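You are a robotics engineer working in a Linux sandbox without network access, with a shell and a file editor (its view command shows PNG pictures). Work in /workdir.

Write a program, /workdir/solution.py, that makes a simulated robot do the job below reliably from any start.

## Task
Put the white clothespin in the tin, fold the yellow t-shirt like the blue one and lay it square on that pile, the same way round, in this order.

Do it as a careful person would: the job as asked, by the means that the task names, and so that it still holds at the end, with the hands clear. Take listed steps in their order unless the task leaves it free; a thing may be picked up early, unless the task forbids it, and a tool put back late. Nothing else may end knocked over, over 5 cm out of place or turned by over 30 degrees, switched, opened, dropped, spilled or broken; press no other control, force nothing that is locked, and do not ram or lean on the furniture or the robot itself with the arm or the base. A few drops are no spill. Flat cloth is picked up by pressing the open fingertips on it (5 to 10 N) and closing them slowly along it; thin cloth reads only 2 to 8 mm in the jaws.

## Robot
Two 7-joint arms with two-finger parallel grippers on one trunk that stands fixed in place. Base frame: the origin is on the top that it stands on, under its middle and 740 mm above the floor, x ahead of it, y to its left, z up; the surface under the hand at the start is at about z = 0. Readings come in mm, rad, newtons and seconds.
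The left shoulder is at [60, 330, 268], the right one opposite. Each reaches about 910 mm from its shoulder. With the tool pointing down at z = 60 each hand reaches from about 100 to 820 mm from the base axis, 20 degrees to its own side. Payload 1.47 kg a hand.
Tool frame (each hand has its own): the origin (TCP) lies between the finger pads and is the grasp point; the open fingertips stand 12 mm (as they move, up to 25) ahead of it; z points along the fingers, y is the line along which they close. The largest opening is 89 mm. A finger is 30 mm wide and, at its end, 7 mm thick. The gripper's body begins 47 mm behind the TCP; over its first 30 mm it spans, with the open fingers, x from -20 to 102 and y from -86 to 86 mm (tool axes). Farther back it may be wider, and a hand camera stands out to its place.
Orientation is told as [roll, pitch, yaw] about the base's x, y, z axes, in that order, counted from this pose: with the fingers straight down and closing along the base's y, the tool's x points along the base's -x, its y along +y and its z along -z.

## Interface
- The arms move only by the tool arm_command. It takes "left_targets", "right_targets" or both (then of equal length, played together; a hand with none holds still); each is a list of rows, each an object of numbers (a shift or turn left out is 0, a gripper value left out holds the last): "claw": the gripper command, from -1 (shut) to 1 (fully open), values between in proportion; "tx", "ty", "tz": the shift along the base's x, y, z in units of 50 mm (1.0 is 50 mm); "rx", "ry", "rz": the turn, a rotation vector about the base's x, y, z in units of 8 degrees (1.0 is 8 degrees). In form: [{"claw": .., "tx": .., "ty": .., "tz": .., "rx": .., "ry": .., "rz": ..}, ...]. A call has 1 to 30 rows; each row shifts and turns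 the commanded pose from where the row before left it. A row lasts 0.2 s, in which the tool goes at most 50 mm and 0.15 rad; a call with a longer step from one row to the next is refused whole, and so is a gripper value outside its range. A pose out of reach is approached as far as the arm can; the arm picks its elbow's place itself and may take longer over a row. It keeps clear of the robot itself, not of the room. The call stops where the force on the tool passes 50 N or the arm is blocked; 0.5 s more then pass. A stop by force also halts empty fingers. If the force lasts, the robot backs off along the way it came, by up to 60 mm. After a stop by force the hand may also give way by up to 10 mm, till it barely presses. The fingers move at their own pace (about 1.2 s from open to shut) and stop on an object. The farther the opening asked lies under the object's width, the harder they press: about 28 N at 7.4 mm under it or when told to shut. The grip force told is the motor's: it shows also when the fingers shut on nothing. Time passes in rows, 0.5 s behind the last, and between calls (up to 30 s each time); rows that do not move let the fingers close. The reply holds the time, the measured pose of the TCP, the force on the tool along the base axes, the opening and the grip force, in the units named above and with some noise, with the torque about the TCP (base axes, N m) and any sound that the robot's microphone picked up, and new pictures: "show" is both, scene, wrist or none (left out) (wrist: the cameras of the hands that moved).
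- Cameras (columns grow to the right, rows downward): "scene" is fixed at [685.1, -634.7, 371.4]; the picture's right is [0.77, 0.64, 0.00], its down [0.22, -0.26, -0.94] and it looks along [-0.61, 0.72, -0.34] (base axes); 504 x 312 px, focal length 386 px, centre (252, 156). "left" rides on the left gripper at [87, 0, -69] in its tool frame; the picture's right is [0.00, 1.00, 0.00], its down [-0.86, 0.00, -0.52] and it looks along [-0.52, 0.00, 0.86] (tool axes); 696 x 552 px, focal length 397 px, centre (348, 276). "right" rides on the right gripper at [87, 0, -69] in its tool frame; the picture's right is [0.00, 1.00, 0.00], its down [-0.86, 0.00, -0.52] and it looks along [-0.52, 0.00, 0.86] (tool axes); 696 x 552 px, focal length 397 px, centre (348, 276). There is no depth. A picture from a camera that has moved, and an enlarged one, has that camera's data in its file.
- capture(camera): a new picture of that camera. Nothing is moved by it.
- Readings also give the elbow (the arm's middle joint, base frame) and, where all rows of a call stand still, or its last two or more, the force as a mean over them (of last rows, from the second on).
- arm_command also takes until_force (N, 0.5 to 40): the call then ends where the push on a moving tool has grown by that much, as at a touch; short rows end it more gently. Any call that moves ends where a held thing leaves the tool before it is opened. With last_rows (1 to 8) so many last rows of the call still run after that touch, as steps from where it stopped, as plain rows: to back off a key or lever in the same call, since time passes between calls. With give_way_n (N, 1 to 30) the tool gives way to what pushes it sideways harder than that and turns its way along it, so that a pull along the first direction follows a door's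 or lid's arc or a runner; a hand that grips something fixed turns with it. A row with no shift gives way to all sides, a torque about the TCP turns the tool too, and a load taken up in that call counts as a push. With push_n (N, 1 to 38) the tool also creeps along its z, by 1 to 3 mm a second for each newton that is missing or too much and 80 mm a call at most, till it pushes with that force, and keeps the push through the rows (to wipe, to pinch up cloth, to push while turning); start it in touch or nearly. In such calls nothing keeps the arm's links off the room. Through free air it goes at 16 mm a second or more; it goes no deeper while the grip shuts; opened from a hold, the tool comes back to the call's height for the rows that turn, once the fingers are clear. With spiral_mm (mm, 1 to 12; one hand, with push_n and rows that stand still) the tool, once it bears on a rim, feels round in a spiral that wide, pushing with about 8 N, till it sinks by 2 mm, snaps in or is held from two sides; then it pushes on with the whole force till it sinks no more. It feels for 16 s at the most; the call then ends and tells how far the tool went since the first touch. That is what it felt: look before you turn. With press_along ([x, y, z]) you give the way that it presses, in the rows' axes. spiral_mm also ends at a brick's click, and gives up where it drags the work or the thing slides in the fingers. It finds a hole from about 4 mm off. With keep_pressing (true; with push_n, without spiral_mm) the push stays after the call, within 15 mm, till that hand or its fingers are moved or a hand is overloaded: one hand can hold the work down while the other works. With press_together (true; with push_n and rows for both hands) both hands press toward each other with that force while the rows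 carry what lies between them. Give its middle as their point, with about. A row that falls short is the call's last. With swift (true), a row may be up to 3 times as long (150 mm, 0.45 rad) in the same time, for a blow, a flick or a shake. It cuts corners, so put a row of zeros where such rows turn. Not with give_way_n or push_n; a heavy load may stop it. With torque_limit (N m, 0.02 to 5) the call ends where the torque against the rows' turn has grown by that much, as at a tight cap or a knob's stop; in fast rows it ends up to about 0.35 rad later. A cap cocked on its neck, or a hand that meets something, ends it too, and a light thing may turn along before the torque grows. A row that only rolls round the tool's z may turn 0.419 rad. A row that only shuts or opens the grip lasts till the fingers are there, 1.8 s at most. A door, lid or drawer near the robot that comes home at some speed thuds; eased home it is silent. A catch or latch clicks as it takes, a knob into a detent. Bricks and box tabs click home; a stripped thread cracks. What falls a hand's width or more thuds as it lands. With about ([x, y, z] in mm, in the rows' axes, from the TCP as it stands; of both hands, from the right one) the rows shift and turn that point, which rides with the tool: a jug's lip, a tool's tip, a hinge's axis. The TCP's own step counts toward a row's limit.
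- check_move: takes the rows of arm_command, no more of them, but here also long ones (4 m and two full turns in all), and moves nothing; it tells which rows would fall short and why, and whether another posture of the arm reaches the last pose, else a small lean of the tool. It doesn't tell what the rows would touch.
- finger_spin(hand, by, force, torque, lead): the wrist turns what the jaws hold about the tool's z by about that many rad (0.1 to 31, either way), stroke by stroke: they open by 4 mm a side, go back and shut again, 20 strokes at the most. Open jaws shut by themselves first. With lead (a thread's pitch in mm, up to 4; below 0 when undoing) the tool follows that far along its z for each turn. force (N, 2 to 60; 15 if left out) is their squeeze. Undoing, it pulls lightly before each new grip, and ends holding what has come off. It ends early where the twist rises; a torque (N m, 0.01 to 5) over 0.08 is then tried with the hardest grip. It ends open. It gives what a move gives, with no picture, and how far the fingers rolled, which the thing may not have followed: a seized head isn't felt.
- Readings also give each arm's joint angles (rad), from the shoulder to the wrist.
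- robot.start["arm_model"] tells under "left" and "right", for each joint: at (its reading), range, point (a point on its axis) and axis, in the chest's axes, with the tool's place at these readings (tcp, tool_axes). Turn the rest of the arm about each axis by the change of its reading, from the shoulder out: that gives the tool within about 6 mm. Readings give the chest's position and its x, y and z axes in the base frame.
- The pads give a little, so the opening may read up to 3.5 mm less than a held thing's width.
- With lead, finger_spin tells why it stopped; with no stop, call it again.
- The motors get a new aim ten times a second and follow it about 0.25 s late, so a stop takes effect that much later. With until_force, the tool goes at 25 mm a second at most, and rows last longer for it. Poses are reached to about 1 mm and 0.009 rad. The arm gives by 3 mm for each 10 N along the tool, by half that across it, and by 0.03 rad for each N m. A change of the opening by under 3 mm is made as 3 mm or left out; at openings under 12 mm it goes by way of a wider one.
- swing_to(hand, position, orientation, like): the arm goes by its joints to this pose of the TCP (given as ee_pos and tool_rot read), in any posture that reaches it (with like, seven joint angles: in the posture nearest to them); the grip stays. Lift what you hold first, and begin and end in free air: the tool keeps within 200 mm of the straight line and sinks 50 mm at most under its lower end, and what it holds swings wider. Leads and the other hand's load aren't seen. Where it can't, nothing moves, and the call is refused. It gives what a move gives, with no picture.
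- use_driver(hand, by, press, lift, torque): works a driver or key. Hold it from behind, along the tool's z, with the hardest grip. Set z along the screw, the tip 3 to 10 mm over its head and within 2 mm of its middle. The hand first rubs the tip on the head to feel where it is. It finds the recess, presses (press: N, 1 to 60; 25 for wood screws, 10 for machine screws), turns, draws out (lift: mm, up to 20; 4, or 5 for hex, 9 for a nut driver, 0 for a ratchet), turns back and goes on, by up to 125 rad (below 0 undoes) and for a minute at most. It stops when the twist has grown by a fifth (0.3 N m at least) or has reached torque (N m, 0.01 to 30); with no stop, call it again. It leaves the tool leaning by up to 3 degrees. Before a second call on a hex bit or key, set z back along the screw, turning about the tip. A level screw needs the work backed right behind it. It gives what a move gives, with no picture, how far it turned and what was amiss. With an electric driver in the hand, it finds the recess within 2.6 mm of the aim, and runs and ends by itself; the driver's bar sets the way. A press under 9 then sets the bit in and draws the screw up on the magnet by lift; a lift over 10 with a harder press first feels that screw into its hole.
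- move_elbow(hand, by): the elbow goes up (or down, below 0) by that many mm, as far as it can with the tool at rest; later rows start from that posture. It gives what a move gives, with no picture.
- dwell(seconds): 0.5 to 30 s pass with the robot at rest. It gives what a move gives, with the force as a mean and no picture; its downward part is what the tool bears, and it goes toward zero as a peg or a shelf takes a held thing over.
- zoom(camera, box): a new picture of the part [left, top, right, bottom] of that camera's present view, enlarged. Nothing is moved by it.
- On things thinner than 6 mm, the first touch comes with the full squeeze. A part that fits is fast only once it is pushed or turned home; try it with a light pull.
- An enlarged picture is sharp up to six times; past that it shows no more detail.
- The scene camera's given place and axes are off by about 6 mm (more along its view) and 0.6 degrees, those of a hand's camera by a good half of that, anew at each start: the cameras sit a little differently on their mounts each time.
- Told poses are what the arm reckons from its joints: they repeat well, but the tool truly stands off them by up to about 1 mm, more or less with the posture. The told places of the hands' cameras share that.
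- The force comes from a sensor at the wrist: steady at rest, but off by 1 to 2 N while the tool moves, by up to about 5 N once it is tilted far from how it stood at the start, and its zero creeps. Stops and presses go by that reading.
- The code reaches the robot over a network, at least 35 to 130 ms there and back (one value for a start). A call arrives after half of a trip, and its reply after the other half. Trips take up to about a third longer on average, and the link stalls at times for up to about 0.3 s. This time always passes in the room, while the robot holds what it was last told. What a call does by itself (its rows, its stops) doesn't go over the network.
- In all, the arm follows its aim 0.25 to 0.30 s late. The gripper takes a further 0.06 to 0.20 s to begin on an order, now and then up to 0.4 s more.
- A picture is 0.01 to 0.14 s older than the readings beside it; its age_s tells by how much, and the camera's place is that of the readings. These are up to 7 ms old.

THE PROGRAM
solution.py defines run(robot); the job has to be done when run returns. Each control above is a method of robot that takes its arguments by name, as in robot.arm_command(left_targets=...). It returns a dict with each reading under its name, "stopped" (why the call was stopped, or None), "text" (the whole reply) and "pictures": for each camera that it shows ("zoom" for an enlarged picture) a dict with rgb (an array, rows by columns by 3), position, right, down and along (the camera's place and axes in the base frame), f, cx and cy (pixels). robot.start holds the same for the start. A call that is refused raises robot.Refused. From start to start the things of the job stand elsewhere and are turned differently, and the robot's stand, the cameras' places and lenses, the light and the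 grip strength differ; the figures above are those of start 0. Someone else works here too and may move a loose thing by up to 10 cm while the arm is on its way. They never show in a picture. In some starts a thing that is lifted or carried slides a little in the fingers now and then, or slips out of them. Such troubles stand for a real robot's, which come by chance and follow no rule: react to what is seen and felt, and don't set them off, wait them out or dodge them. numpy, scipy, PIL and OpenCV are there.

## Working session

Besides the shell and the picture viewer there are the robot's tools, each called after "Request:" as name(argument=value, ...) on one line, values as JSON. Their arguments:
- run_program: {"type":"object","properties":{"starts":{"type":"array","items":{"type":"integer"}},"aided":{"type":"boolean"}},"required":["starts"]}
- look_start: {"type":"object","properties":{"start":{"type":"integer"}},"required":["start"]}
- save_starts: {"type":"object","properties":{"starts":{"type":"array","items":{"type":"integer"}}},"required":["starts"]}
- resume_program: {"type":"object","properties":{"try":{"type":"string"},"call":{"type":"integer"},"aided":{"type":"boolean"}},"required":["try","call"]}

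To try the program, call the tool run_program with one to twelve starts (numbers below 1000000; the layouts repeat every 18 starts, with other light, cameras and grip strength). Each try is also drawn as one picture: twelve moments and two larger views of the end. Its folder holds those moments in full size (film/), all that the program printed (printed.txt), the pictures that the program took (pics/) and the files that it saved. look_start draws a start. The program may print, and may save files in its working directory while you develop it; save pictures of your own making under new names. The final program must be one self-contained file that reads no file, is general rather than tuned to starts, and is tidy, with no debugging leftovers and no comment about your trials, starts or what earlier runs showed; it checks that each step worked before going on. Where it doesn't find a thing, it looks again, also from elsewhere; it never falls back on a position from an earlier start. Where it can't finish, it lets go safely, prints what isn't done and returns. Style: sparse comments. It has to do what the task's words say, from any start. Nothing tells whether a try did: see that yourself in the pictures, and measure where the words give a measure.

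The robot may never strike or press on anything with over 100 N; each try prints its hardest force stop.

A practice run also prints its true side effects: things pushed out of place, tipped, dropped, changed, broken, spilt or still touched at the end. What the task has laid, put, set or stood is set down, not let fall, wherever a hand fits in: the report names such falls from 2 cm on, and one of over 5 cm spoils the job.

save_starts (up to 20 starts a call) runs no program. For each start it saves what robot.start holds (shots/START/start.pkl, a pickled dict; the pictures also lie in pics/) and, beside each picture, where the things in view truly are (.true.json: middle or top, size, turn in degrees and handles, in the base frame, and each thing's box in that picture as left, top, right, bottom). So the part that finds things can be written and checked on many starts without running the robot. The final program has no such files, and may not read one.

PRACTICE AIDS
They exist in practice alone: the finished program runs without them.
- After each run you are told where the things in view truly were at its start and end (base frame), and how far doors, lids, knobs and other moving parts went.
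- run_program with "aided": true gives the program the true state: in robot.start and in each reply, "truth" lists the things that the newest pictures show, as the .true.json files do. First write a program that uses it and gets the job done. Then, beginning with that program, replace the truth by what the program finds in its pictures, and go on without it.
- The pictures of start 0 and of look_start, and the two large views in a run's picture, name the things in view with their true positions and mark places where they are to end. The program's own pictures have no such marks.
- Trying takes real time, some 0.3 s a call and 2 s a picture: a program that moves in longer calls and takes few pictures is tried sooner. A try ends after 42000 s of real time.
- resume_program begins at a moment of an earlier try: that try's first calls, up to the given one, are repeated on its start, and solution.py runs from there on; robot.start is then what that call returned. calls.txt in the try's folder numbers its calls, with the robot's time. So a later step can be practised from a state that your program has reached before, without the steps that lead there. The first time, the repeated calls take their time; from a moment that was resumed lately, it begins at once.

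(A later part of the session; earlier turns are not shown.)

```bash
cd /workdir; cat dev/p1_geo.py dev/p5_shirt.py; cat dev/e8run.py dev/e7run.py dev/e7.py dev/mk.sh dev/var.py dev/dbg.py
```

```text
import itertools
import math
from collections import namedtuple

import cv2
import numpy as np
from scipy.spatial.transform import Rotation

HANDS = ("left", "right")
SHOULDER = {"left": np.array([60.0, 330.0, 268.0]), "right": np.array([60.0, -330.0, 268.0])}
DOWN = np.diag([-1.0, 1.0, -1.0])
UP = np.array([0.0, 0.0, 1.0])
OPEN = 89.0
FINGERTIP = 25.0
CAMERA = np.array([87.0, 0.0, -69.0])
FINGERTIPS_SEEN = np.array([0.0, 20.2, 105.7])  # the middle of the open fingertips, in camera axes
FINGERTIPS_APART = 96.8
PIN_TOP = 16.0
TIN_TOP = 35.0
PILE_TOP = 42.0

Tin = namedtuple("Tin", "frame length width lane")
Cloth = namedtuple("Cloth", "frame length width outline")  # the frame lies in the middle of the near edge


class Failure(Exception):
    """A step that could not be done."""


# ---------------------------------------------------------------- geometry

def unit(v):
    v = np.asarray(v, float)
    return v / max(np.linalg.norm(v), 1e-9)


def wrap(angle, period=2 * math.pi):
    return (angle + period / 2) % period - period / 2


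def at(xy, z=0.0):
    return np.array([xy[0], xy[1], z], float)


def bearing(v):
    return math.atan2(v[1], v[0])


def turn(vector):
    return Rotation.from_rotvec(vector).as_matrix()


def tool(heading):
    """Fingers straight down, the camera's side towards the heading."""
    return turn(UP * (heading + math.pi)) @ DOWN


def tilted(R, towards, angle):
    """Swings the fingertips towards a level direction."""
    return turn(np.cross(unit(at(towards)), UP) * angle) @ R


def outward(hand, xy):
    return np.asarray(xy)[:2] - SHOULDER[hand][:2]


def tip_pose(tip, R, width=None):
    return tip - FINGERTIP * R[:, 2], R, width


def stretch(hand, pose):
    """Distance from the shoulder to the wrist."""
    axis = pose[1][:, 2]
    d = pose[0] - 247 * axis - SHOULDER[hand]
    along = d @ axis
    return math.hypot(along, np.linalg.norm(d - along * axis) - 76)


def reaching(hand, tip, R, plane, width=None):
    """The fingertip pose, tilted within an upright plane as little as the reach allows."""
    poses = [tip_pose(tip, tilted(R, plane, math.radians(a)), width) for a in sorted(range(-44, 45, 2), key=abs)]
    return min(poses, key=lambda pose: max(stretch(hand, pose), 620))


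def view_pose(target, heading, distance, pitch=0.35, width=OPEN):
    """Puts the target into the part of the picture that the fingers leave free."""
    R = tilted(tool(heading), (math.cos(heading), math.sin(heading)), pitch)
    return target - R @ (unit([-0.385, 0, 0.923]) * distance + CAMERA), R, width


class Frame:
    """A place and heading on the table: u runs along the heading, v to its left."""

    def __init__(self, origin, heading):
        self.origin = np.array(origin[:2], float)
        self.heading = float(heading)
        self.ahead = np.array([math.cos(heading), math.sin(heading)])
        self.left = np.array([-self.ahead[1], self.ahead[0]])

    def __call__(self, u, v):
        return self.origin + self.ahead * u + self.left * v

    def local(self, xy):
        d = np.asarray(xy)[..., :2] - self.origin
        return np.stack([d @ self.ahead, d @ self.left], -1)

    def moved(self, u, v, angle=0.0):
        return Frame(self(u, v), self.heading + angle)




# ---------------------------------------------------------------- the t-shirt

SIDE_BITE = 32.0  # opening for a pinch of the spread shirt
CROSS_BITE = 68.0  # wide enough to gather the folded-in sides as well
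CROSS_INSET = 25.0
NEAR_INSET, FAR_INSET = 0.0, 3.0
EDGE_IN, EDGE_OUT = 42.0, 12.0  # the fingers' places on either side of the folded shirt's edge
EDGE_ROLL = 0.18
DRAG_HEIGHT = 115.0
EDGE_SHARE = 0.47
OVER = 9.0


def nearer(xy):
    return min(HANDS, key=lambda h: distance_from(h, xy))


def middle_of(cloth):
    return cloth.frame(cloth.length / 2, 0)


def see_pile(arms, near=None):
    for attempt in range(4):
        if near is None:
            near = search(arms, attempt + 1, "the folded blue t-shirt", find_blue)[0].origin
        hand = nearer(near)
        arms.park(other(hand))
        for _ in range(3):
            picture = arms.look_at(hand, at(near, PILE_TOP), 360, 0.0)
            pile, patch = (picture and find(picture) for find in (find_pile, find_blue))
            if pile and np.linalg.norm(middle_of(pile) - near) < 30:
                return pile
            near = patch.origin if patch else near
        near = None
    raise Failure("cannot make out the pile")


def see_cloth(arms, hand, near, distance, z, heading=None, straight=0.85):
    """Measures the yellow shirt from above; without a heading it is taken to lie spread."""
    for attempt in range(6):
        arms.park(other(hand))
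        picture = arms.look_at(hand, at(near, z), distance, heading or 0.0)
        pixels = picture and yellow_outline(picture)
        if pixels is None:
            near = search(arms, attempt + 1, "the yellow t-shirt", find_yellow)[0].origin
            continue
        outline = picture.on_plane(pixels, z)
        middle = boxed(outline, heading or 0.0)[0].origin
        if np.linalg.norm(middle - near) < 40:
            if picture.whole(pixels):
                return measure(outline, collar_heading(outline) if heading is None else heading, straight)
            distance += 40
        near = middle
    raise Failure("cannot see the whole yellow t-shirt")


def pinch(arms, poses, force, slide=(0.0, 0.0)):
    """Presses the open fingertips on the cloth and closes them along it; gives the thinnest bite."""
    arms.swing({h: (p + UP * 110, R, w) for h, (p, R, w) in poses.items()})
    arms.go({h: [(p + UP * 40, R, w), (p, R, w)] for h, (p, R, w) in poses.items()})
    for _ in range(5):
        arms.command({h: [{}] * 3 for h in poses}, push_n=force)
        if min(arms.push(h) for h in poses) > 3:
            break
    if any(slide):
        rows = {h: [{"claw": claw(w), "tx": slide[0] / 250, "ty": slide[1] / 250} for w in np.linspace(pose[2], 11, 6)[1:]]
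                + [{"claw": -1.0}] for h, pose in poses.items()}
    else:
        rows = {h: [{"claw": claw(w)} for w in np.linspace(pose[2], 0, 4)[1:]] for h, pose in poses.items()}
    arms.command(rows, push_n=force)
    return min(arms.width(h) for h in poses)


def unpinch(arms, poses):
    arms.grip({h: pose[2] for h, pose in poses.items()})
    arms.rise(poses, 60)


def fold_under(arms, spots, rotations, inward, bite, layers, lift, taut, rest):
    """Lifts the cloth by the fold line until the flap hangs, then lays it back so that the flap trails underneath.

    lift is the height and the way inward at the top, and the way inward at the end."""
    height, top, end = lift
    middle = np.mean(list(spots.values()), 0)

    def pose(hand, way, z, width=0, pull=taut):
        xy = spots[hand] + inward * way + unit(spots[hand] - middle) * pull / 2
        return reaching(hand, at(xy, z), rotations[hand], inward, width)

    for attempt in range(3):
        poses = {h: pose(h, 0, rest - 4, min(bite + 8 * attempt, 84), 0) for h in spots}
        thinnest = pinch(arms, poses, 7 + attempt)
        if thinnest > layers or (attempt == 2 and thinnest > 1.2):
            break
        unpinch(arms, poses)
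    else:
        raise Failure("cannot get hold of the t-shirt")
    arms.go({h: [pose(h, 0, 15, 0, 0), pose(h, top / 2, height * 0.55), pose(h, top, height),
                 pose(h, (top + end) / 2, (height + rest) / 2), pose(h, end, rest)] for h in spots}, step=32)
    if max(arms.tip(h)[2] for h in spots) > rest + 15:
        arms.go({h: [pose(h, end, rest + 4)] for h in spots}, step=25)
    release = 18 + bite / 4
    arms.grip({h: release for h in spots})
    arms.go({h: [pose(h, end - 20, rest + 8, release), pose(h, end - 35, rest + 50, release)] for h in spots}, step=25)


def fold_side(arms, frame, length, side, half, shift, height):
    """Folds one side under along a line `half` from the middle; gives the shirt's expected new middle."""
    ends = frame(22, side * (half - NEAR_INSET)), frame(length - 40, side * (half - FAR_INSET))
    spots = dict(zip(("right", "left"), ends))
    rotations = {h: tool(frame.heading) for h in spots}
    fold_under(arms, spots, rotations, -side * frame.left, SIDE_BITE, 1.2, (height, height - 13 - shift, -shift), 6, 8)
    return frame(length / 2, side * (shift + SIDE_BITE / 2))


def fold_sides(arms, shirt, half):
    """The side away from the robot's middle goes last, as the first fold also draws the shirt to the middle."""
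    frame, length, kept = shirt.frame, shirt.length, shirt.width / 2
    offset = middle_of(shirt)[1]
    first = -1 if offset * frame.left[1] > 0 else 1
    shift = float(np.clip(abs(offset) - 16, 20, 115))
    for side, height, straight in ((first, 165, 0.5), (-first, 145, 0.85)):
        for _ in range(3):
            near = fold_side(arms, frame, length, side, half, shift, height)
            near = near - side * frame.left * (80 if side == first else 0)
            shift = 0
            cloth = see_cloth(arms, "left", near, 540, 5, frame.heading, straight)
            frame = cloth.frame.moved(0, side * (kept - cloth.width / 2))
            reach = (side * cloth.outline[:, 1]).max() + cloth.width / 2 - kept
            if reach < half + 25:
                break
        else:
            raise Failure("a side of the t-shirt does not stay folded")
        kept = cloth.width - kept
    return cloth


def fold_in_half(arms, strip):
    """Folds the hem half under the collar half; gives the expected middle of the result."""
    frame, u = strip.frame, strip.length / 2 - 7
    right, left = spans(strip.outline, 0, [u])[0]
    sides = {"left": (left - CROSS_INSET, 1), "right": (right + CROSS_INSET, -1)}
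    spots = {h: frame(u, v) for h, (v, _) in sides.items()}
    rotations = {h: tool(frame.heading + sense * math.pi / 2) for h, (_, sense) in sides.items()}
    fold_under(arms, spots, rotations, frame.ahead, CROSS_BITE, 6.5, (u + 21 - CROSS_BITE / 2, u - 14, -30), 3, 12)
    return frame(u * 1.5 - 20 - CROSS_BITE / 2, 0)


def lay_on_pile(arms, hand, packet, pile):
    """Takes the folded shirt by the middle of one side and draws it up over the pile; False if the hold is poor."""
    side = 1 if packet.frame.local(middle_of(pile))[1] > 0 else -1
    u = EDGE_SHARE * packet.length
    edge = spans(packet.outline, 0, [u])[0, int(side > 0)]
    goal = pile.frame.moved((pile.length - packet.length) / 2, 0)

    def pose(frame, beyond, z, width=0, roll=EDGE_ROLL):
        R = tilted(tool(frame.heading), -side * frame.left, roll)
        return reaching(hand, at(frame(u, edge + side * beyond), z), R, frame.left, width)

    # Only the outer finger travels, so that the layers under the inner one don't shift.
    bite = EDGE_IN + EDGE_OUT
    held = 5.5 - EDGE_IN
    poses = {hand: pose(packet.frame, (EDGE_OUT - EDGE_IN) / 2, 13, bite)}
    thickness = pinch(arms, poses, 9, -side * packet.frame.left * (bite - 11) / 2)

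    def let_go(frame, beyond, z):
        arms.play({hand: [pose(frame, beyond + (w - 11) / 2, z, w) for w in np.linspace(11, 70, 6)[1:]]})
        arms.rise([hand], z + 60)

    if thickness < 6.2:
        let_go(packet.frame, held, 10)
        return False
    run_up = min(230.0, side * -goal.local(packet.frame(u, 0))[1] - 40)
    arms.go({hand: [pose(packet.frame, held, 22), pose(packet.frame, held + 15, DRAG_HEIGHT, roll=0)]}, step=20)
    arms.go({hand: [pose(goal, held - way, DRAG_HEIGHT, roll=0) for way in (run_up, 120)]}, step=25)
    arms.go({hand: [pose(goal, held - 30, DRAG_HEIGHT, roll=0), pose(goal, held + OVER, PILE_TOP + 20)]}, step=20)
    let_go(goal, held + OVER, PILE_TOP + 20)
    return True


def fold_and_stack(arms):
    pile = see_pile(arms)
    near = search(arms, 1, "the yellow t-shirt", find_yellow)[0].origin
    shirt = see_cloth(arms, "left", near, 560, 3, straight=0.5)
    strip = fold_sides(arms, shirt, pile.width / 2)
    near = fold_in_half(arms, strip)
    pile = see_pile(arms, middle_of(pile))
    hand = nearer(middle_of(pile))
    for _ in range(4):
        packet = see_cloth(arms, hand, near, 360, 18, strip.frame.heading, 0.8)
        if lay_on_pile(arms, hand, packet, pile):
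            break
        near = middle_of(packet)
    else:
        raise Failure("cannot get hold of the folded t-shirt")
    return see_cloth(arms, hand, middle_of(pile), 360, PILE_TOP + 18, pile.frame.heading, 0.8)


def run(robot):
    trace_all()
    log(VARIANTS.get(START))
    globals().update(VARIANTS.get(START, {}))
    arms = Arms(robot)
    note = arms.note
    def note2(reply):
        if reply.get('pictures') and reply.get('truth'):
            for t in reply['truth']:
                if 'yellow' in t['name'] or 'blue t' in t['name']: log('   T', t)
        return note(reply)
    arms.note = note2
    try:
        put_pin_in_tin(arms)
        log('PIN DONE')
        fold_and_stack(arms)
        log('DONE')
    except Failure as e:
        log('FAIL', e)


def run(robot):
    trace_all()
    arms = Arms(robot)
    try:
        put_pin_in_tin(arms)
        log('DONE')
        for k in range(1):
            shirt, pile = search(arms, 1, 'shirts', find_yellow, find_blue)
            arms.park('right')
            examine(arms, 'left', find_pile, at(pile.origin, 40), (360, 450), 0.)
            arms.look_at('left', at(shirt.origin, 0), 560, 0.)
    except Failure as e:
        log('FAIL', e)
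    log({h: np.round(v, 1).tolist() for h, v in arms.mount_errors.items()})


def trace_all():
    import functools
    def short(x):
        if isinstance(x, Frame): return 'F(%.0f,%.0f,%.0f)' % (*x.origin, math.degrees(x.heading))
        if isinstance(x, Tin): return 'Tin(%s %.0fx%.0f lane %.0f)' % (short(x.frame), *x[1:])
        if isinstance(x, Cloth): return 'Cloth(%s %.0fx%.0f v %.0f..%.0f)' % (short(x.frame), x.length, x.width, x.outline[:, 1].min(), x.outline[:, 1].max())
        if isinstance(x, (bool, np.bool_, type(None), str)): return str(x)
        return '.'
    def wrap_fn(name):
        f = globals()[name]
        def g(*a, **k):
            r = f(*a, **k); log('  ', name, short(r)); return r
        globals()[name] = g
    for n in ('find_pin', 'find_tin', 'find_pile', 'find_blue', 'find_yellow', 'pick_pin', 'set_pin_down', 'pin_is_in_tin', 'see_cloth', 'pinch'):
        if n in globals(): wrap_fn(n)
    cmd, play, reach = Arms.command, Arms.play, Arms.can_reach
    def command(self, rows, **o):
        r = cmd(self, rows, **o); s = self.state
        log('%.1f' % s['t'], 'w%.0f' % (time.time() - T0), list(o) or '', (s['stopped'] or '')[:80], *['%s %s f=%s w=%.1f' % (h[0], self.tip(h).round().astype(int).tolist(), s[h + '_contact_force'], self.width(h)) for h in rows]); return r
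    def play2(self, paths, **o):
        r = play(self, paths, **o)
        if not r and not o: log('   SHORT', self.state['text'][:200].replace('\n', ' '))
        return r
    Arms.command, Arms.play = command, play2
cd /workdir; cat dev/p1_geo.py dev/p2_vis.py dev/p3_arm.py dev/p4_pin.py dev/p5_shirt.py dev/dbg.py dev/e7.py dev/var.py dev/e8run.py > solution.py
VARIANTS = {57: dict(CROSS_BITE=78.), 71: dict(EDGE_ROLL=.26), 64: dict(DRAG_HEIGHT=130.), 60: dict(CROSS_BITE=60.), 62: dict(NEAR_INSET=4.), 67: dict(EDGE_IN=34., EDGE_ROLL=.24), 58: dict(CROSS_INSET=32.), 61: dict(EDGE_SHARE=.42)}


import os, time
T0 = time.time()
START = int(os.getcwd().split('start')[-1].split('_')[0]) if 'start' in os.getcwd() else 0


def log(*a):
    with open("log.txt", "a") as f:
        print(*a, file=f)


def brief(b, tag):
    s = b.state
    log(tag, "t=%.1f" % s["t"], "wall=%.0f" % (time.time() - T0), (s["stopped"] or "")[:90], *["%s p=%s f=%s w=%.1f" % (h[0], np.round(b.tip(h), 1), s[h + "_contact_force"], b.width(h)) for h in HANDS])
```

```bash
cd /workdir; head -80 runs/013_start60/log.txt | cut -c1-200; echo ......; head -120 runs/013_start62/log.txt | cut -c1-200
```

```text
{'CROSS_BITE': 60.0}
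5.3 w15   l [305, 331, 366] f=[0.2, -0.2, -0.3] w=88.8 r [305, -200, 366] f=[-0.1, 0.3, 0.2] w=88.8
   T {'name': 'yellow t-shirt', 'centre': [416.0, -39.0, 2.0], 'corners': [[206.0, -233.0, 2.0], [561.0, -276.0, 3.0], [499.0, 225.0, 3.0], [166.0, 98.0, 2.0]], 'top_z': 8.0, 'own_corners': [[166.0, 9
   T {'name': 'folded blue t-shirt', 'centre': [474.0, 380.0, 31.0], 'size': [189.0, 229.0, 21.0], 'yaw': -88.0, 'tilt': 0, 'foot_top_z': [21.0, 42.0]}
   find_pin None
   find_tin Tin(F(239,329,-57) 126x87 lane -9)
   T {'name': 'yellow t-shirt', 'centre': [416.0, -39.0, 2.0], 'corners': [[206.0, -233.0, 2.0], [561.0, -276.0, 3.0], [499.0, 225.0, 3.0], [166.0, 98.0, 2.0]], 'top_z': 8.0, 'own_corners': [[166.0, 9
   T {'name': 'folded blue t-shirt', 'centre': [474.0, 380.0, 31.0], 'size': [189.0, 229.0, 21.0], 'yaw': -88.0, 'tilt': 0, 'foot_top_z': [21.0, 42.0]}
   find_pin F(117,-227,17)
7.3 w24   r [350, -396, 305] f=[0.0, 0.3, -0.1] w=88.8
9.2 w31   l [229, 328, 156] f=[0.3, 0.1, 0.0] w=88.8
   T {'name': 'yellow t-shirt', 'centre': [416.0, -39.0, 2.0], 'corners': [[206.0, -233.0, 2.0], [561.0, -276.0, 3.0], [499.0, 225.0, 3.0], [166.0, 98.0, 2.0]], 'top_z': 8.0, 'own_corners': [[166.0, 9
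   T {'name': 'folded blue t-shirt', 'centre': [474.0, 380.0, 31.0], 'size': [189.0, 229.0, 21.0], 'yaw': -88.0, 'tilt': 0, 'foot_top_z': [21.0, 42.0]}
   find_tin Tin(F(235,327,-57) 125x86 lane -9)
13.9 w46   l [112, -189, 134] f=[0.1, 0.2, -0.2] w=88.8
   T {'name': 'yellow t-shirt', 'centre': [416.0, -39.0, 2.0], 'corners': [[206.0, -233.0, 2.0], [561.0, -276.0, 3.0], [499.0, 225.0, 3.0], [166.0, 98.0, 2.0]], 'top_z': 8.0, 'own_corners': [[166.0, 9
   find_pin F(116,-228,18)
19.2 w81   l [118, -228, 70] f=[0.3, 0.8, -0.4] w=60.1
   T {'name': 'yellow t-shirt', 'centre': [416.0, -39.0, 2.0], 'corners': [[206.0, -233.0, 2.0], [561.0, -276.0, 3.0], [499.0, 225.0, 3.0], [166.0, 98.0, 2.0]], 'top_z': 8.0, 'own_corners': [[166.0, 9
   find_pin None
   pick_pin False
20.4 w86   l [118, -227, 130] f=[0.3, 0.9, -0.4] w=60.1
25.1 w99   l [306, 330, 367] f=[0.2, 0.0, -0.1] w=88.8 r [305, -200, 365] f=[0.0, 0.1, -0.1] w=88.8
   T {'name': 'yellow t-shirt', 'centre': [416.0, -39.0, 2.0], 'corners': [[206.0, -233.0, 2.0], [561.0, -276.0, 3.0], [499.0, 225.0, 3.0], [166.0, 98.0, 2.0]], 'top_z': 8.0, 'own_corners': [[166.0, 9
   T {'name': 'folded blue t-shirt', 'centre': [474.0, 380.0, 31.0], 'size': [189.0, 229.0, 21.0], 'yaw': -88.0, 'tilt': 0, 'foot_top_z': [21.0, 42.0]}
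   find_pin None
   find_tin Tin(F(236,327,-57) 127x87 lane -9)
   T {'name': 'yellow t-shirt', 'centre': [416.0, -39.0, 2.0], 'corners': [[206.0, -233.0, 2.0], [561.0, -276.0, 3.0], [499.0, 225.0, 3.0], [166.0, 98.0, 2.0]], 'top_z': 8.0, 'own_corners': [[166.0, 9
   T {'name': 'folded blue t-shirt', 'centre': [474.0, 380.0, 31.0], 'size': [189.0, 229.0, 21.0], 'yaw': -88.0, 'tilt': 0, 'foot_top_z': [21.0, 42.0]}
   find_pin F(117,-227,17)
26.9 w107   r [350, -397, 304] f=[0.1, -0.1, -0.2] w=88.8
29.0 w115   l [225, 327, 156] f=[0.2, -0.1, -0.1] w=88.8
   T {'name': 'yellow t-shirt', 'centre': [416.0, -39.0, 2.0], 'corners': [[206.0, -233.0, 2.0], [561.0, -276.0, 3.0], [499.0, 225.0, 3.0], [166.0, 98.0, 2.0]], 'top_z': 8.0, 'own_corners': [[166.0, 9
   T {'name': 'folded blue t-shirt', 'centre': [474.0, 380.0, 31.0], 'size': [189.0, 229.0, 21.0], 'yaw': -88.0, 'tilt': 0, 'foot_top_z': [21.0, 42.0]}
   find_tin Tin(F(235,327,-57) 125x86 lane -8)
33.7 w129   l [113, -189, 132] f=[0.2, 1.0, -0.3] w=88.8
   T {'name': 'yellow t-shirt', 'centre': [416.0, -39.0, 2.0], 'corners': [[206.0, -233.0, 2.0], [561.0, -276.0, 3.0], [499.0, 225.0, 3.0], [166.0, 98.0, 2.0]], 'top_z': 8.0, 'own_corners': [[166.0, 9
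   find_pin F(116,-229,18)
38.9 w165   l [116, -228, 72] f=[0.4, 0.6, 0.0] w=60.1
   T {'name': 'yellow t-shirt', 'centre': [416.0, -39.0, 2.0], 'corners': [[206.0, -233.0, 2.0], [561.0, -276.0, 3.0], [499.0, 225.0, 3.0], [166.0, 98.0, 2.0]], 'top_z': 8.0, 'own_corners': [[166.0, 9
   find_pin None
   pick_pin False
40.1 w171   l [116, -228, 129] f=[0.3, 0.8, -0.6] w=60.1
42.9 w178   l [236, 90, 367] f=[-0.1, -0.2, -0.1] w=88.8 r [285, -450, 366] f=[-0.2, 0.1, -0.4] w=88.8
   T {'name': 'yellow t-shirt', 'centre': [416.0, -39.0, 2.0], 'corners': [[206.0, -233.0, 2.0], [561.0, -276.0, 3.0], [499.0, 225.0, 3.0], [166.0, 98.0, 2.0]], 'top_z': 8.0, 'own_corners': [[166.0, 9
   find_pin F(121,-226,20)
   find_tin Tin(F(235,326,-57) 126x87 lane -9)
44.2 w183   r [351, -395, 305] f=[0.2, 0.3, -0.1] w=88.8
46.9 w193   l [223, 326, 156] f=[0.3, -0.1, -0.1] w=88.8
   T {'name': 'yellow t-shirt', 'centre': [416.0, -39.0, 2.0], 'corners': [[206.0, -233.0, 2.0], [561.0, -276.0, 3.0], [499.0, 225.0, 3.0], [166.0, 98.0, 2.0]], 'top_z': 8.0, 'own_corners': [[166.0, 9
   T {'name': 'folded blue t-shirt', 'centre': [474.0, 380.0, 31.0], 'size': [189.0, 229.0, 21.0], 'yaw': -88.0, 'tilt': 0, 'foot_top_z': [21.0, 42.0]}
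   find_tin Tin(F(235,327,-57) 125x86 lane -8)
52.7 w213   l [118, -186, 132] f=[0.2, 0.6, -0.3] w=88.8
   T {'name': 'yellow t-shirt', 'centre': [416.0, -39.0, 2.0], 'corners': [[206.0, -233.0, 2.0], [561.0, -276.0, 3.0], [499.0, 225.0, 3.0], [166.0, 98.0, 2.0]], 'top_z': 8.0, 'own_corners': [[166.0, 9
   find_pin F(116,-229,18)
57.8 w251   l [116, -229, 72] f=[0.4, 0.8, -0.4] w=60.1
   T {'name': 'yellow t-shirt', 'centre': [416.0, -39.0, 2.0], 'corners': [[206.0, -233.0, 2.0], [561.0, -276.0, 3.0], [499.0, 225.0, 3.0], [166.0, 98.0, 2.0]], 'top_z': 8.0, 'own_corners': [[166.0, 9
   find_pin None
   pick_pin False
59.1 w257   l [116, -229, 129] f=[1.0, 0.8, -0.7] w=60.1
62.6 w269   l [234, 90, 367] f=[0.2, -0.2, 0.1] w=88.8 r [285, -451, 367] f=[0.2, 0.3, 0.0] w=88.8
   T {'name': 'yellow t-shirt', 'centre': [416.0, -39.0, 2.0], 'corners': [[206.0, -233.0, 2.0], [561.0, -276.0, 3.0], [499.0, 225.0, 3.0], [166.0, 98.0, 2.0]], 'top_z': 8.0, 'own_corners': [[166.0, 9
   find_pin F(121,-226,20)
   find_tin Tin(F(235,326,-57) 125x87 lane -9)
64.0 w275   r [350, -396, 304] f=[0.4, 0.2, -0.4] w=88.8
66.6 w286   l [223, 325, 156] f=[0.1, -0.1, -0.1] w=88.8
   T {'name': 'yellow t-shirt', 'centre': [416.0, -39.0, 2.0], 'corners': [[206.0, -233.0, 2.0], [561.0, -276.0, 3.0], [499.0, 225.0, 3.0], [166.0, 98.0, 2.0]], 'top_z': 8.0, 'own_corners': [[166.0, 9
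   T {'name': 'folded blue t-shirt', 'centre': [474.0, 380.0, 31.0], 'size': [189.0, 229.0, 21.0], 'yaw': -88.0, 'tilt': 0, 'foot_top_z': [21.0, 42.0]}
   find_tin Tin(F(235,327,-57) 125x86 lane -8)
72.6 w308   l [118, -186, 132] f=[0.1, 0.5, -0.5] w=88.8
   T {'name': 'yellow t-shirt', 'centre': [416.0, -39.0, 2.0], 'corners': [[206.0, -233.0, 2.0], [561.0, -276.0, 3.0], [499.0, 225.0, 3.0], [166.0, 98.0, 2.0]], 'top_z': 8.0, 'own_corners': [[166.0, 9
   find_pin F(116,-228,18)
77.8 w346   l [117, -228, 72] f=[0.5, 0.3, -0.4] w=60.1
   T {'name': 'yellow t-shirt', 'centre': [416.0, -39.0, 2.0], 'corners': [[206.0, -233.0, 2.0], [561.0, -276.0, 3.0], [499.0, 225.0, 3.0], [166.0, 98.0, 2.0]], 'top_z': 8.0, 'own_corners': [[166.0, 9
   find_pin None
   pick_pin False
79.7 w354   l [115, -229, 130] f=[0.4, 0.6, -0.4] w=60.1
86.0 w374   l [402, 660, 372] f=[0.4, -0.2, -0.1] w=88.8 r [423, -400, 373] f=[-0.1, 0.2, 0.0] w=88.8
   T {'name': 'yellow t-shirt', 'centre': [416.0, -39.0, 2.0], 'corners': [[206.0, -233.0, 2.0], [561.0, -276.0, 3.0], [499.0, 225.0, 3.0], [166.0, 98.0, 2.0]], 'top_z': 8.0, 'own_corners': [[166.0, 9
   find_pin None
......
{'NEAR_INSET': 4.0}
5.2 w15   l [306, 330, 367] f=[0.3, 0.3, 0.0] w=88.8 r [305, -200, 367] f=[0.1, -0.1, 0.2] w=88.8
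   T {'name': 'yellow t-shirt', 'centre': [414.0, 74.0, 2.0], 'corners': [[202.0, -116.0, 2.0], [555.0, -164.0, 3.0], [500.0, 337.0, 3.0], [166.0, 215.0, 2.0]], 'top_z': 10.0, 'own_corners': [[166.0, 
   T {'name': 'folded blue t-shirt', 'centre': [472.0, 470.0, 31.0], 'size': [189.0, 229.0, 21.0], 'yaw': -94.0, 'tilt': 0, 'foot_top_z': [21.0, 42.0]}
   find_pin None
   find_tin Tin(F(186,467,-72) 126x87 lane -9)
   T {'name': 'yellow t-shirt', 'centre': [414.0, 74.0, 2.0], 'corners': [[202.0, -116.0, 2.0], [555.0, -164.0, 3.0], [500.0, 337.0, 3.0], [166.0, 215.0, 2.0]], 'top_z': 10.0, 'own_corners': [[166.0, 
   T {'name': 'folded blue t-shirt', 'centre': [472.0, 470.0, 31.0], 'size': [189.0, 229.0, 21.0], 'yaw': -94.0, 'tilt': 0, 'foot_top_z': [21.0, 42.0]}
   find_pin F(98,-209,4)
7.7 w25   r [350, -396, 306] f=[0.4, -0.2, 0.0] w=88.8
9.8 w33   l [178, 459, 156] f=[0.1, 0.2, 0.5] w=88.8
   T {'name': 'yellow t-shirt', 'centre': [414.0, 74.0, 2.0], 'corners': [[202.0, -116.0, 2.0], [555.0, -164.0, 3.0], [500.0, 337.0, 3.0], [166.0, 215.0, 2.0]], 'top_z': 10.0, 'own_corners': [[166.0, 
   T {'name': 'folded blue t-shirt', 'centre': [472.0, 470.0, 31.0], 'size': [189.0, 229.0, 21.0], 'yaw': -94.0, 'tilt': 0, 'foot_top_z': [21.0, 42.0]}
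   find_tin Tin(F(193,471,-72) 125x85 lane -9)
15.8 w53   l [93, -147, 123] f=[0.2, 0.8, 0.3] w=88.8
   T {'name': 'yellow t-shirt', 'centre': [414.0, 74.0, 2.0], 'corners': [[202.0, -116.0, 2.0], [555.0, -164.0, 3.0], [500.0, 337.0, 3.0], [166.0, 215.0, 2.0]], 'top_z': 10.0, 'own_corners': [[166.0, 
   find_pin F(93,-204,5)
17.9 w81   l [94, -153, 116] f=[-0.2, 0.1, 0.2] w=60.0
   SHORT t: 17.9 left_ee_pos: [92.8, -141.4, 137.9] left_tool_rot: [0.065, 0.478, 1.852] left_contact_force: [-0.2, 0.1, 0.2] left_wrist_torque: [-0.02, -0.04, 0.02] left_grip_width: 60.0 left_grip_fo
   T {'name': 'yellow t-shirt', 'centre': [414.0, 74.0, 2.0], 'corners': [[202.0, -116.0, 2.0], [555.0, -164.0, 3.0], [500.0, 337.0, 3.0], [166.0, 215.0, 2.0]], 'top_z': 10.0, 'own_corners': [[166.0, 
   find_pin F(94,-204,5)
20.8 w90   l [94, -204, 41] f=[-0.5, 0.5, 0.2] w=32.0
23.0 w96 ['until_force']  l [93, -204, 10] f=[-0.9, 1.4, 2.7] w=32.0
23.7 w99   l [93, -204, 13] f=[-0.1, 0.2, 0.2] w=32.0
25.3 w105   l [93, -205, 15] f=[-0.4, 0.3, 3.1] w=0.0
26.4 w109  stopped in row 3 (left hand): the held thing left the tool; the commanded pose i l [94, -204, 45] f=[-0.5, 0.7, 0.6] w=0.0
   SHORT t: 26.4 left_ee_pos: [93.7, -191.8, 66.6] left_tool_rot: [0.501, -0.014, -3.061] left_contact_force: [-0.5, 0.7, 0.6] left_wrist_torque: [-0.07, -0.08, 0.04] left_grip_width: 0.0 left_grip_fo
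   pick_pin False
27.4 w112   l [95, -203, 124] f=[0.2, 0.4, 0.5] w=0.0
32.8 w129   l [305, 330, 368] f=[0.1, 0.4, 0.1] w=88.8 r [305, -200, 366] f=[0.0, 0.2, -0.1] w=88.8
   T {'name': 'yellow t-shirt', 'centre': [414.0, 74.0, 2.0], 'corners': [[202.0, -116.0, 2.0], [555.0, -164.0, 3.0], [500.0, 337.0, 3.0], [166.0, 215.0, 2.0]], 'top_z': 10.0, 'own_corners': [[166.0, 
   T {'name': 'folded blue t-shirt', 'centre': [472.0, 470.0, 31.0], 'size': [189.0, 229.0, 21.0], 'yaw': -94.0, 'tilt': 0, 'foot_top_z': [21.0, 42.0]}
   find_pin None
   find_tin Tin(F(192,467,-72) 126x87 lane -9)
   T {'name': 'yellow t-shirt', 'centre': [414.0, 74.0, 2.0], 'corners': [[202.0, -116.0, 2.0], [555.0, -164.0, 3.0], [500.0, 337.0, 3.0], [166.0, 215.0, 2.0]], 'top_z': 10.0, 'own_corners': [[166.0, 
   T {'name': 'folded blue t-shirt', 'centre': [472.0, 470.0, 31.0], 'size': [189.0, 229.0, 21.0], 'yaw': -94.0, 'tilt': 0, 'foot_top_z': [21.0, 42.0]}
   find_pin F(98,-215,6)
35.3 w139   r [351, -396, 305] f=[0.3, 0.1, 0.0] w=88.8
37.4 w147   l [183, 459, 156] f=[0.1, 0.2, 0.5] w=88.8
   T {'name': 'yellow t-shirt', 'centre': [414.0, 74.0, 2.0], 'corners': [[202.0, -116.0, 2.0], [555.0, -164.0, 3.0], [500.0, 337.0, 3.0], [166.0, 215.0, 2.0]], 'top_z': 10.0, 'own_corners': [[166.0, 
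   T {'name': 'folded blue t-shirt', 'centre': [472.0, 470.0, 31.0], 'size': [189.0, 229.0, 21.0], 'yaw': -94.0, 'tilt': 0, 'foot_top_z': [21.0, 42.0]}
   find_tin Tin(F(193,470,-72) 124x85 lane -9)
43.2 w166   l [94, -153, 122] f=[-0.3, 0.7, 0.0] w=88.8
   T {'name': 'yellow t-shirt', 'centre': [414.0, 74.0, 2.0], 'corners': [[202.0, -116.0, 2.0], [555.0, -164.0, 3.0], [500.0, 337.0, 3.0], [166.0, 215.0, 2.0]], 'top_z': 10.0, 'own_corners': [[166.0, 
   find_pin F(94,-211,7)
   pick_pin False
47.8 w251   l [95, -153, 131] f=[-0.5, 0.3, 0.2] w=88.8
51.5 w263   l [235, 90, 366] f=[-0.2, 0.4, -0.1] w=88.8 r [285, -450, 366] f=[-0.1, 0.1, 0.2] w=88.8
   T {'name': 'yellow t-shirt', 'centre': [414.0, 74.0, 2.0], 'corners': [[202.0, -116.0, 2.0], [555.0, -164.0, 3.0], [500.0, 337.0, 3.0], [166.0, 215.0, 2.0]], 'top_z': 10.0, 'own_corners': [[166.0, 
   find_pin F(97,-211,10)
   find_tin None
   T {'name': 'yellow t-shirt', 'centre': [414.0, 74.0, 2.0], 'corners': [[202.0, -116.0, 2.0], [555.0, -164.0, 3.0], [500.0, 337.0, 3.0], [166.0, 215.0, 2.0]], 'top_z': 10.0, 'own_corners': [[166.0, 
   find_tin None
56.1 w281   l [266, 599, 366] f=[0.0, 0.6, 0.1] w=88.8 r [236, -60, 366] f=[0.2, 0.0, 0.1] w=88.8
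   T {'name': 'yellow t-shirt', 'centre': [414.0, 74.0, 2.0], 'corners': [[202.0, -116.0, 2.0], [555.0, -164.0, 3.0], [500.0, 337.0, 3.0], [166.0, 215.0, 2.0]], 'top_z': 10.0, 'own_corners': [[166.0, 
   T {'name': 'folded blue t-shirt', 'centre': [472.0, 470.0, 31.0], 'size': [189.0, 229.0, 21.0], 'yaw': -94.0, 'tilt': 0, 'foot_top_z': [21.0, 42.0]}
   find_tin Tin(F(193,469,-72) 128x89 lane -10)
59.3 w292   r [350, -395, 305] f=[-0.1, 0.1, 0.0] w=88.8
62.0 w303   l [184, 461, 156] f=[0.2, 0.3, 0.1] w=88.8
   T {'name': 'yellow t-shirt', 'centre': [414.0, 74.0, 2.0], 'corners': [[202.0, -116.0, 2.0], [555.0, -164.0, 3.0], [500.0, 337.0, 3.0], [166.0, 215.0, 2.0]], 'top_z': 10.0, 'own_corners': [[166.0, 
   T {'name': 'folded blue t-shirt', 'centre': [472.0, 470.0, 31.0], 'size': [189.0, 229.0, 21.0], 'yaw': -94.0, 'tilt': 0, 'foot_top_z': [21.0, 42.0]}
   find_tin Tin(F(193,470,-72) 125x86 lane -9)
67.8 w325   l [93, -150, 123] f=[-0.5, 0.3, 0.8] w=88.8
   T {'name': 'yellow t-shirt', 'centre': [414.0, 74.0, 2.0], 'corners': [[202.0, -116.0, 2.0], [555.0, -164.0, 3.0], [500.0, 337.0, 3.0], [166.0, 215.0, 2.0]], 'top_z': 10.0, 'own_corners': [[166.0, 
   find_pin F(94,-211,7)
   pick_pin False
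72.1 w404   l [93, -149, 129] f=[-0.2, 0.4, 0.2] w=88.8
75.9 w416   l [235, 90, 367] f=[0.2, -0.1, 0.4] w=88.8 r [285, -451, 366] f=[0.0, 0.5, -0.2] w=88.8
   T {'name': 'yellow t-shirt', 'centre': [414.0, 74.0, 2.0], 'corners': [[202.0, -116.0, 2.0], [555.0, -164.0, 3.0], [500.0, 337.0, 3.0], [166.0, 215.0, 2.0]], 'top_z': 10.0, 'own_corners': [[166.0, 
   find_pin F(97,-210,9)
   find_tin None
   T {'name': 'yellow t-shirt', 'centre': [414.0, 74.0, 2.0], 'corners': [[202.0, -116.0, 2.0], [555.0, -164.0, 3.0], [500.0, 337.0, 3.0], [166.0, 215.0, 2.0]], 'top_z': 10.0, 'own_corners': [[166.0, 
   find_tin None
80.4 w434   l [266, 599, 366] f=[0.2, 0.2, -0.2] w=88.8 r [235, -61, 367] f=[0.2, 0.0, -0.1] w=88.8
   T {'name': 'yellow t-shirt', 'centre': [414.0, 74.0, 2.0], 'corners': [[202.0, -116.0, 2.0], [555.0, -164.0, 3.0], [500.0, 337.0, 3.0], [166.0, 215.0, 2.0]], 'top_z': 10.0, 'own_corners': [[166.0, 
   T {'name': 'folded blue t-shirt', 'centre': [472.0, 470.0, 31.0], 'size': [189.0, 229.0, 21.0], 'yaw': -94.0, 'tilt': 0, 'foot_top_z': [21.0, 42.0]}
   find_tin Tin(F(193,469,-72) 127x88 lane -10)
83.6 w445   r [350, -394, 305] f=[0.2, -0.2, 0.0] w=88.8
85.7 w454   l [185, 461, 156] f=[0.2, 0.4, 0.0] w=88.8
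   T {'name': 'yellow t-shirt', 'centre': [414.0, 74.0, 2.0], 'corners': [[202.0, -116.0, 2.0], [555.0, -164.0, 3.0], [500.0, 337.0, 3.0], [166.0, 215.0, 2.0]], 'top_z': 10.0, 'own_corners': [[166.0, 
   T {'name': 'folded blue t-shirt', 'centre': [472.0, 470.0, 31.0], 'size': [189.0, 229.0, 21.0], 'yaw': -94.0, 'tilt': 0, 'foot_top_z': [21.0, 42.0]}
   find_tin Tin(F(193,470,-72) 125x86 lane -9)
91.9 w476   l [93, -148, 122] f=[-0.2, 0.5, 0.3] w=88.8
   T {'name': 'yellow t-shirt', 'centre': [414.0, 74.0, 2.0], 'corners': [[202.0, -116.0, 2.0], [555.0, -164.0, 3.0], [500.0, 337.0, 3.0], [166.0, 215.0, 2.0]], 'top_z': 10.0, 'own_corners': [[166.0, 
   find_pin F(93,-211,7)
   pick_pin False
96.9 w541   l [92, -148, 130] f=[-0.1, 0.5, 0.0] w=88.8
103.3 w564   l [403, 659, 371] f=[0.1, 1.2, -0.5] w=88.8 r [423, -402, 371] f=[-0.1, 0.2, -0.1] w=88.8
   T {'name': 'yellow t-shirt', 'centre': [414.0, 74.0, 2.0], 'corners': [[202.0, -116.0, 2.0], [555.0, -164.0, 3.0], [500.0, 337.0, 3.0], [166.0, 215.0, 2.0]], 'top_z': 10.0, 'own_corners': [[166.0, 
   T {'name': 'folded blue t-shirt', 'centre': [472.0, 470.0, 31.0], 'size': [189.0, 229.0, 21.0], 'yaw': -94.0, 'tilt': 0, 'foot_top_z': [21.0, 42.0]}
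   find_pin None
   find_tin Tin(F(192,472,-72) 119x90 lane -10)
   T {'name': 'yellow t-shirt', 'centre': [414.0, 74.0, 2.0], 'corners': [[202.0, -116.0, 2.0], [555.0, -164.0, 3.0], [500.0, 337.0, 3.0], [166.0, 215.0, 2.0]], 'top_z': 10.0, 'own_corners': [[166.0, 
   T {'name': 'folded blue t-shirt', 'centre': [472.0, 470.0, 31.0], 'size': [189.0, 229.0, 21.0], 'yaw': -94.0, 'tilt': 0, 'foot_top_z': [21.0, 42.0]}
   find_pin F(101,-213,4)
104.7 w572   r [350, -395, 304] f=[-0.1, -0.3, -0.2] w=88.8
107.2 w582   l [185, 463, 155] f=[0.0, 0.0, 0.0] w=88.8
   T {'name': 'yellow t-shirt', 'centre': [414.0, 74.0, 2.0], 'corners': [[202.0, -116.0, 2.0], [555.0, -164.0, 3.0], [500.0, 337.0, 3.0], [166.0, 215.0, 2.0]], 'top_z': 10.0, 'own_corners': [[166.0, 
   T {'name': 'folded blue t-shirt', 'centre': [472.0, 470.0, 31.0], 'size': [189.0, 229.0, 21.0], 'yaw': -94.0, 'tilt': 0, 'foot_top_z': [21.0, 42.0]}
   find_tin Tin(F(192,470,-72) 125x85 lane -9)
113.8 w607   l [96, -149, 122] f=[-0.1, 0.1, 0.1] w=88.8
   T {'name': 'yellow t-shirt', 'centre': [414.0, 74.0, 2.0], 'corners': [[202.0, -116.0, 2.0], [555.0, -164.0, 3.0], [500.0, 337.0, 3.0], [166.0, 215.0, 2.0]], 'top_z': 10.0, 'own_corners': [[166.0, 
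   find_pin F(93,-211,7)
   pick_pin False
118.7 w673   l [96, -150, 130] f=[-0.2, 0.1, 0.2] w=88.8
124.3 w692   l [401, 660, 370] f=[0.3, 0.7, -0.3] w=88.8 r [424, -400, 371] f=[-0.2, 0.2, -0.5] w=88.8
   T {'name': 'yellow t-shirt', 'centre': [414.0, 74.0, 2.0], 'corners': [[202.0, -116.0, 2.0], [555.0, -164.0, 3.0], [500.0, 337.0, 3.0], [166.0, 215.0, 2.0]], 'top_z': 10.0, 'own_corners': [[166.0, 
   T {'name': 'folded blue t-shirt', 'centre': [472.0, 470.0, 31.0], 'size': [189.0, 229.0, 21.0], 'yaw': -94.0, 'tilt': 0, 'foot_top_z': [21.0, 42.0]}
   find_pin None
   find_tin Tin(F(192,472,-73) 119x90 lane -11)
   T {'name': 'yellow t-shirt', 'centre': [414.0, 74.0, 2.0], 'corners': [[202.0, -116.0, 2.0], [555.0, -164.0, 3.0], [500.0, 337.0, 3.0], [166.0, 215.0, 2.0]], 'top_z': 10.0, 'own_corners': [[166.0, 
   T {'name': 'folded blue t-shirt', 'centre': [472.0, 470.0, 31.0], 'size': [189.0, 229.0, 21.0], 'yaw': -94.0, 'tilt': 0, 'foot_top_z': [21.0, 42.0]}
   find_pin F(101,-213,4)
125.7 w700   r [350, -396, 305] f=[0.0, -0.2, 0.7] w=88.8
128.2 w710   l [184, 463, 156] f=[0.4, 0.5, 0.0] w=88.8
   T {'name': 'yellow t-shirt', 'centre': [414.0, 74.0, 2.0], 'corners': [[202.0, -116.0, 2.0], [555.0, -164.0, 3.0], [500.0, 337.0, 3.0], [166.0, 215.0, 2.0]], 'top_z': 10.0, 'own_corners': [[166.0, 
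   T {'name': 'folded blue t-shirt', 'centre': [472.0, 470.0, 31.0], 'size': [189.0, 229.0, 21.0], 'yaw': -94.0, 'tilt': 0, 'foot_top_z': [21.0, 42.0]}
   find_tin Tin(F(193,470,-72) 124x85 lane -8)
134.0 w731   l [96, -152, 123] f=[-0.5, 0.3, 0.1] w=88.8
   T {'name': 'yellow t-shirt', 'centre': [414.0, 74.0, 2.0], 'corners': [[202.0, -116.0, 2.0], [555.0, -164.0, 3.0], [500.0, 337.0, 3.0], [166.0, 215.0, 2.0]], 'top_z': 10.0, 'own_corners': [[166.0, 
```

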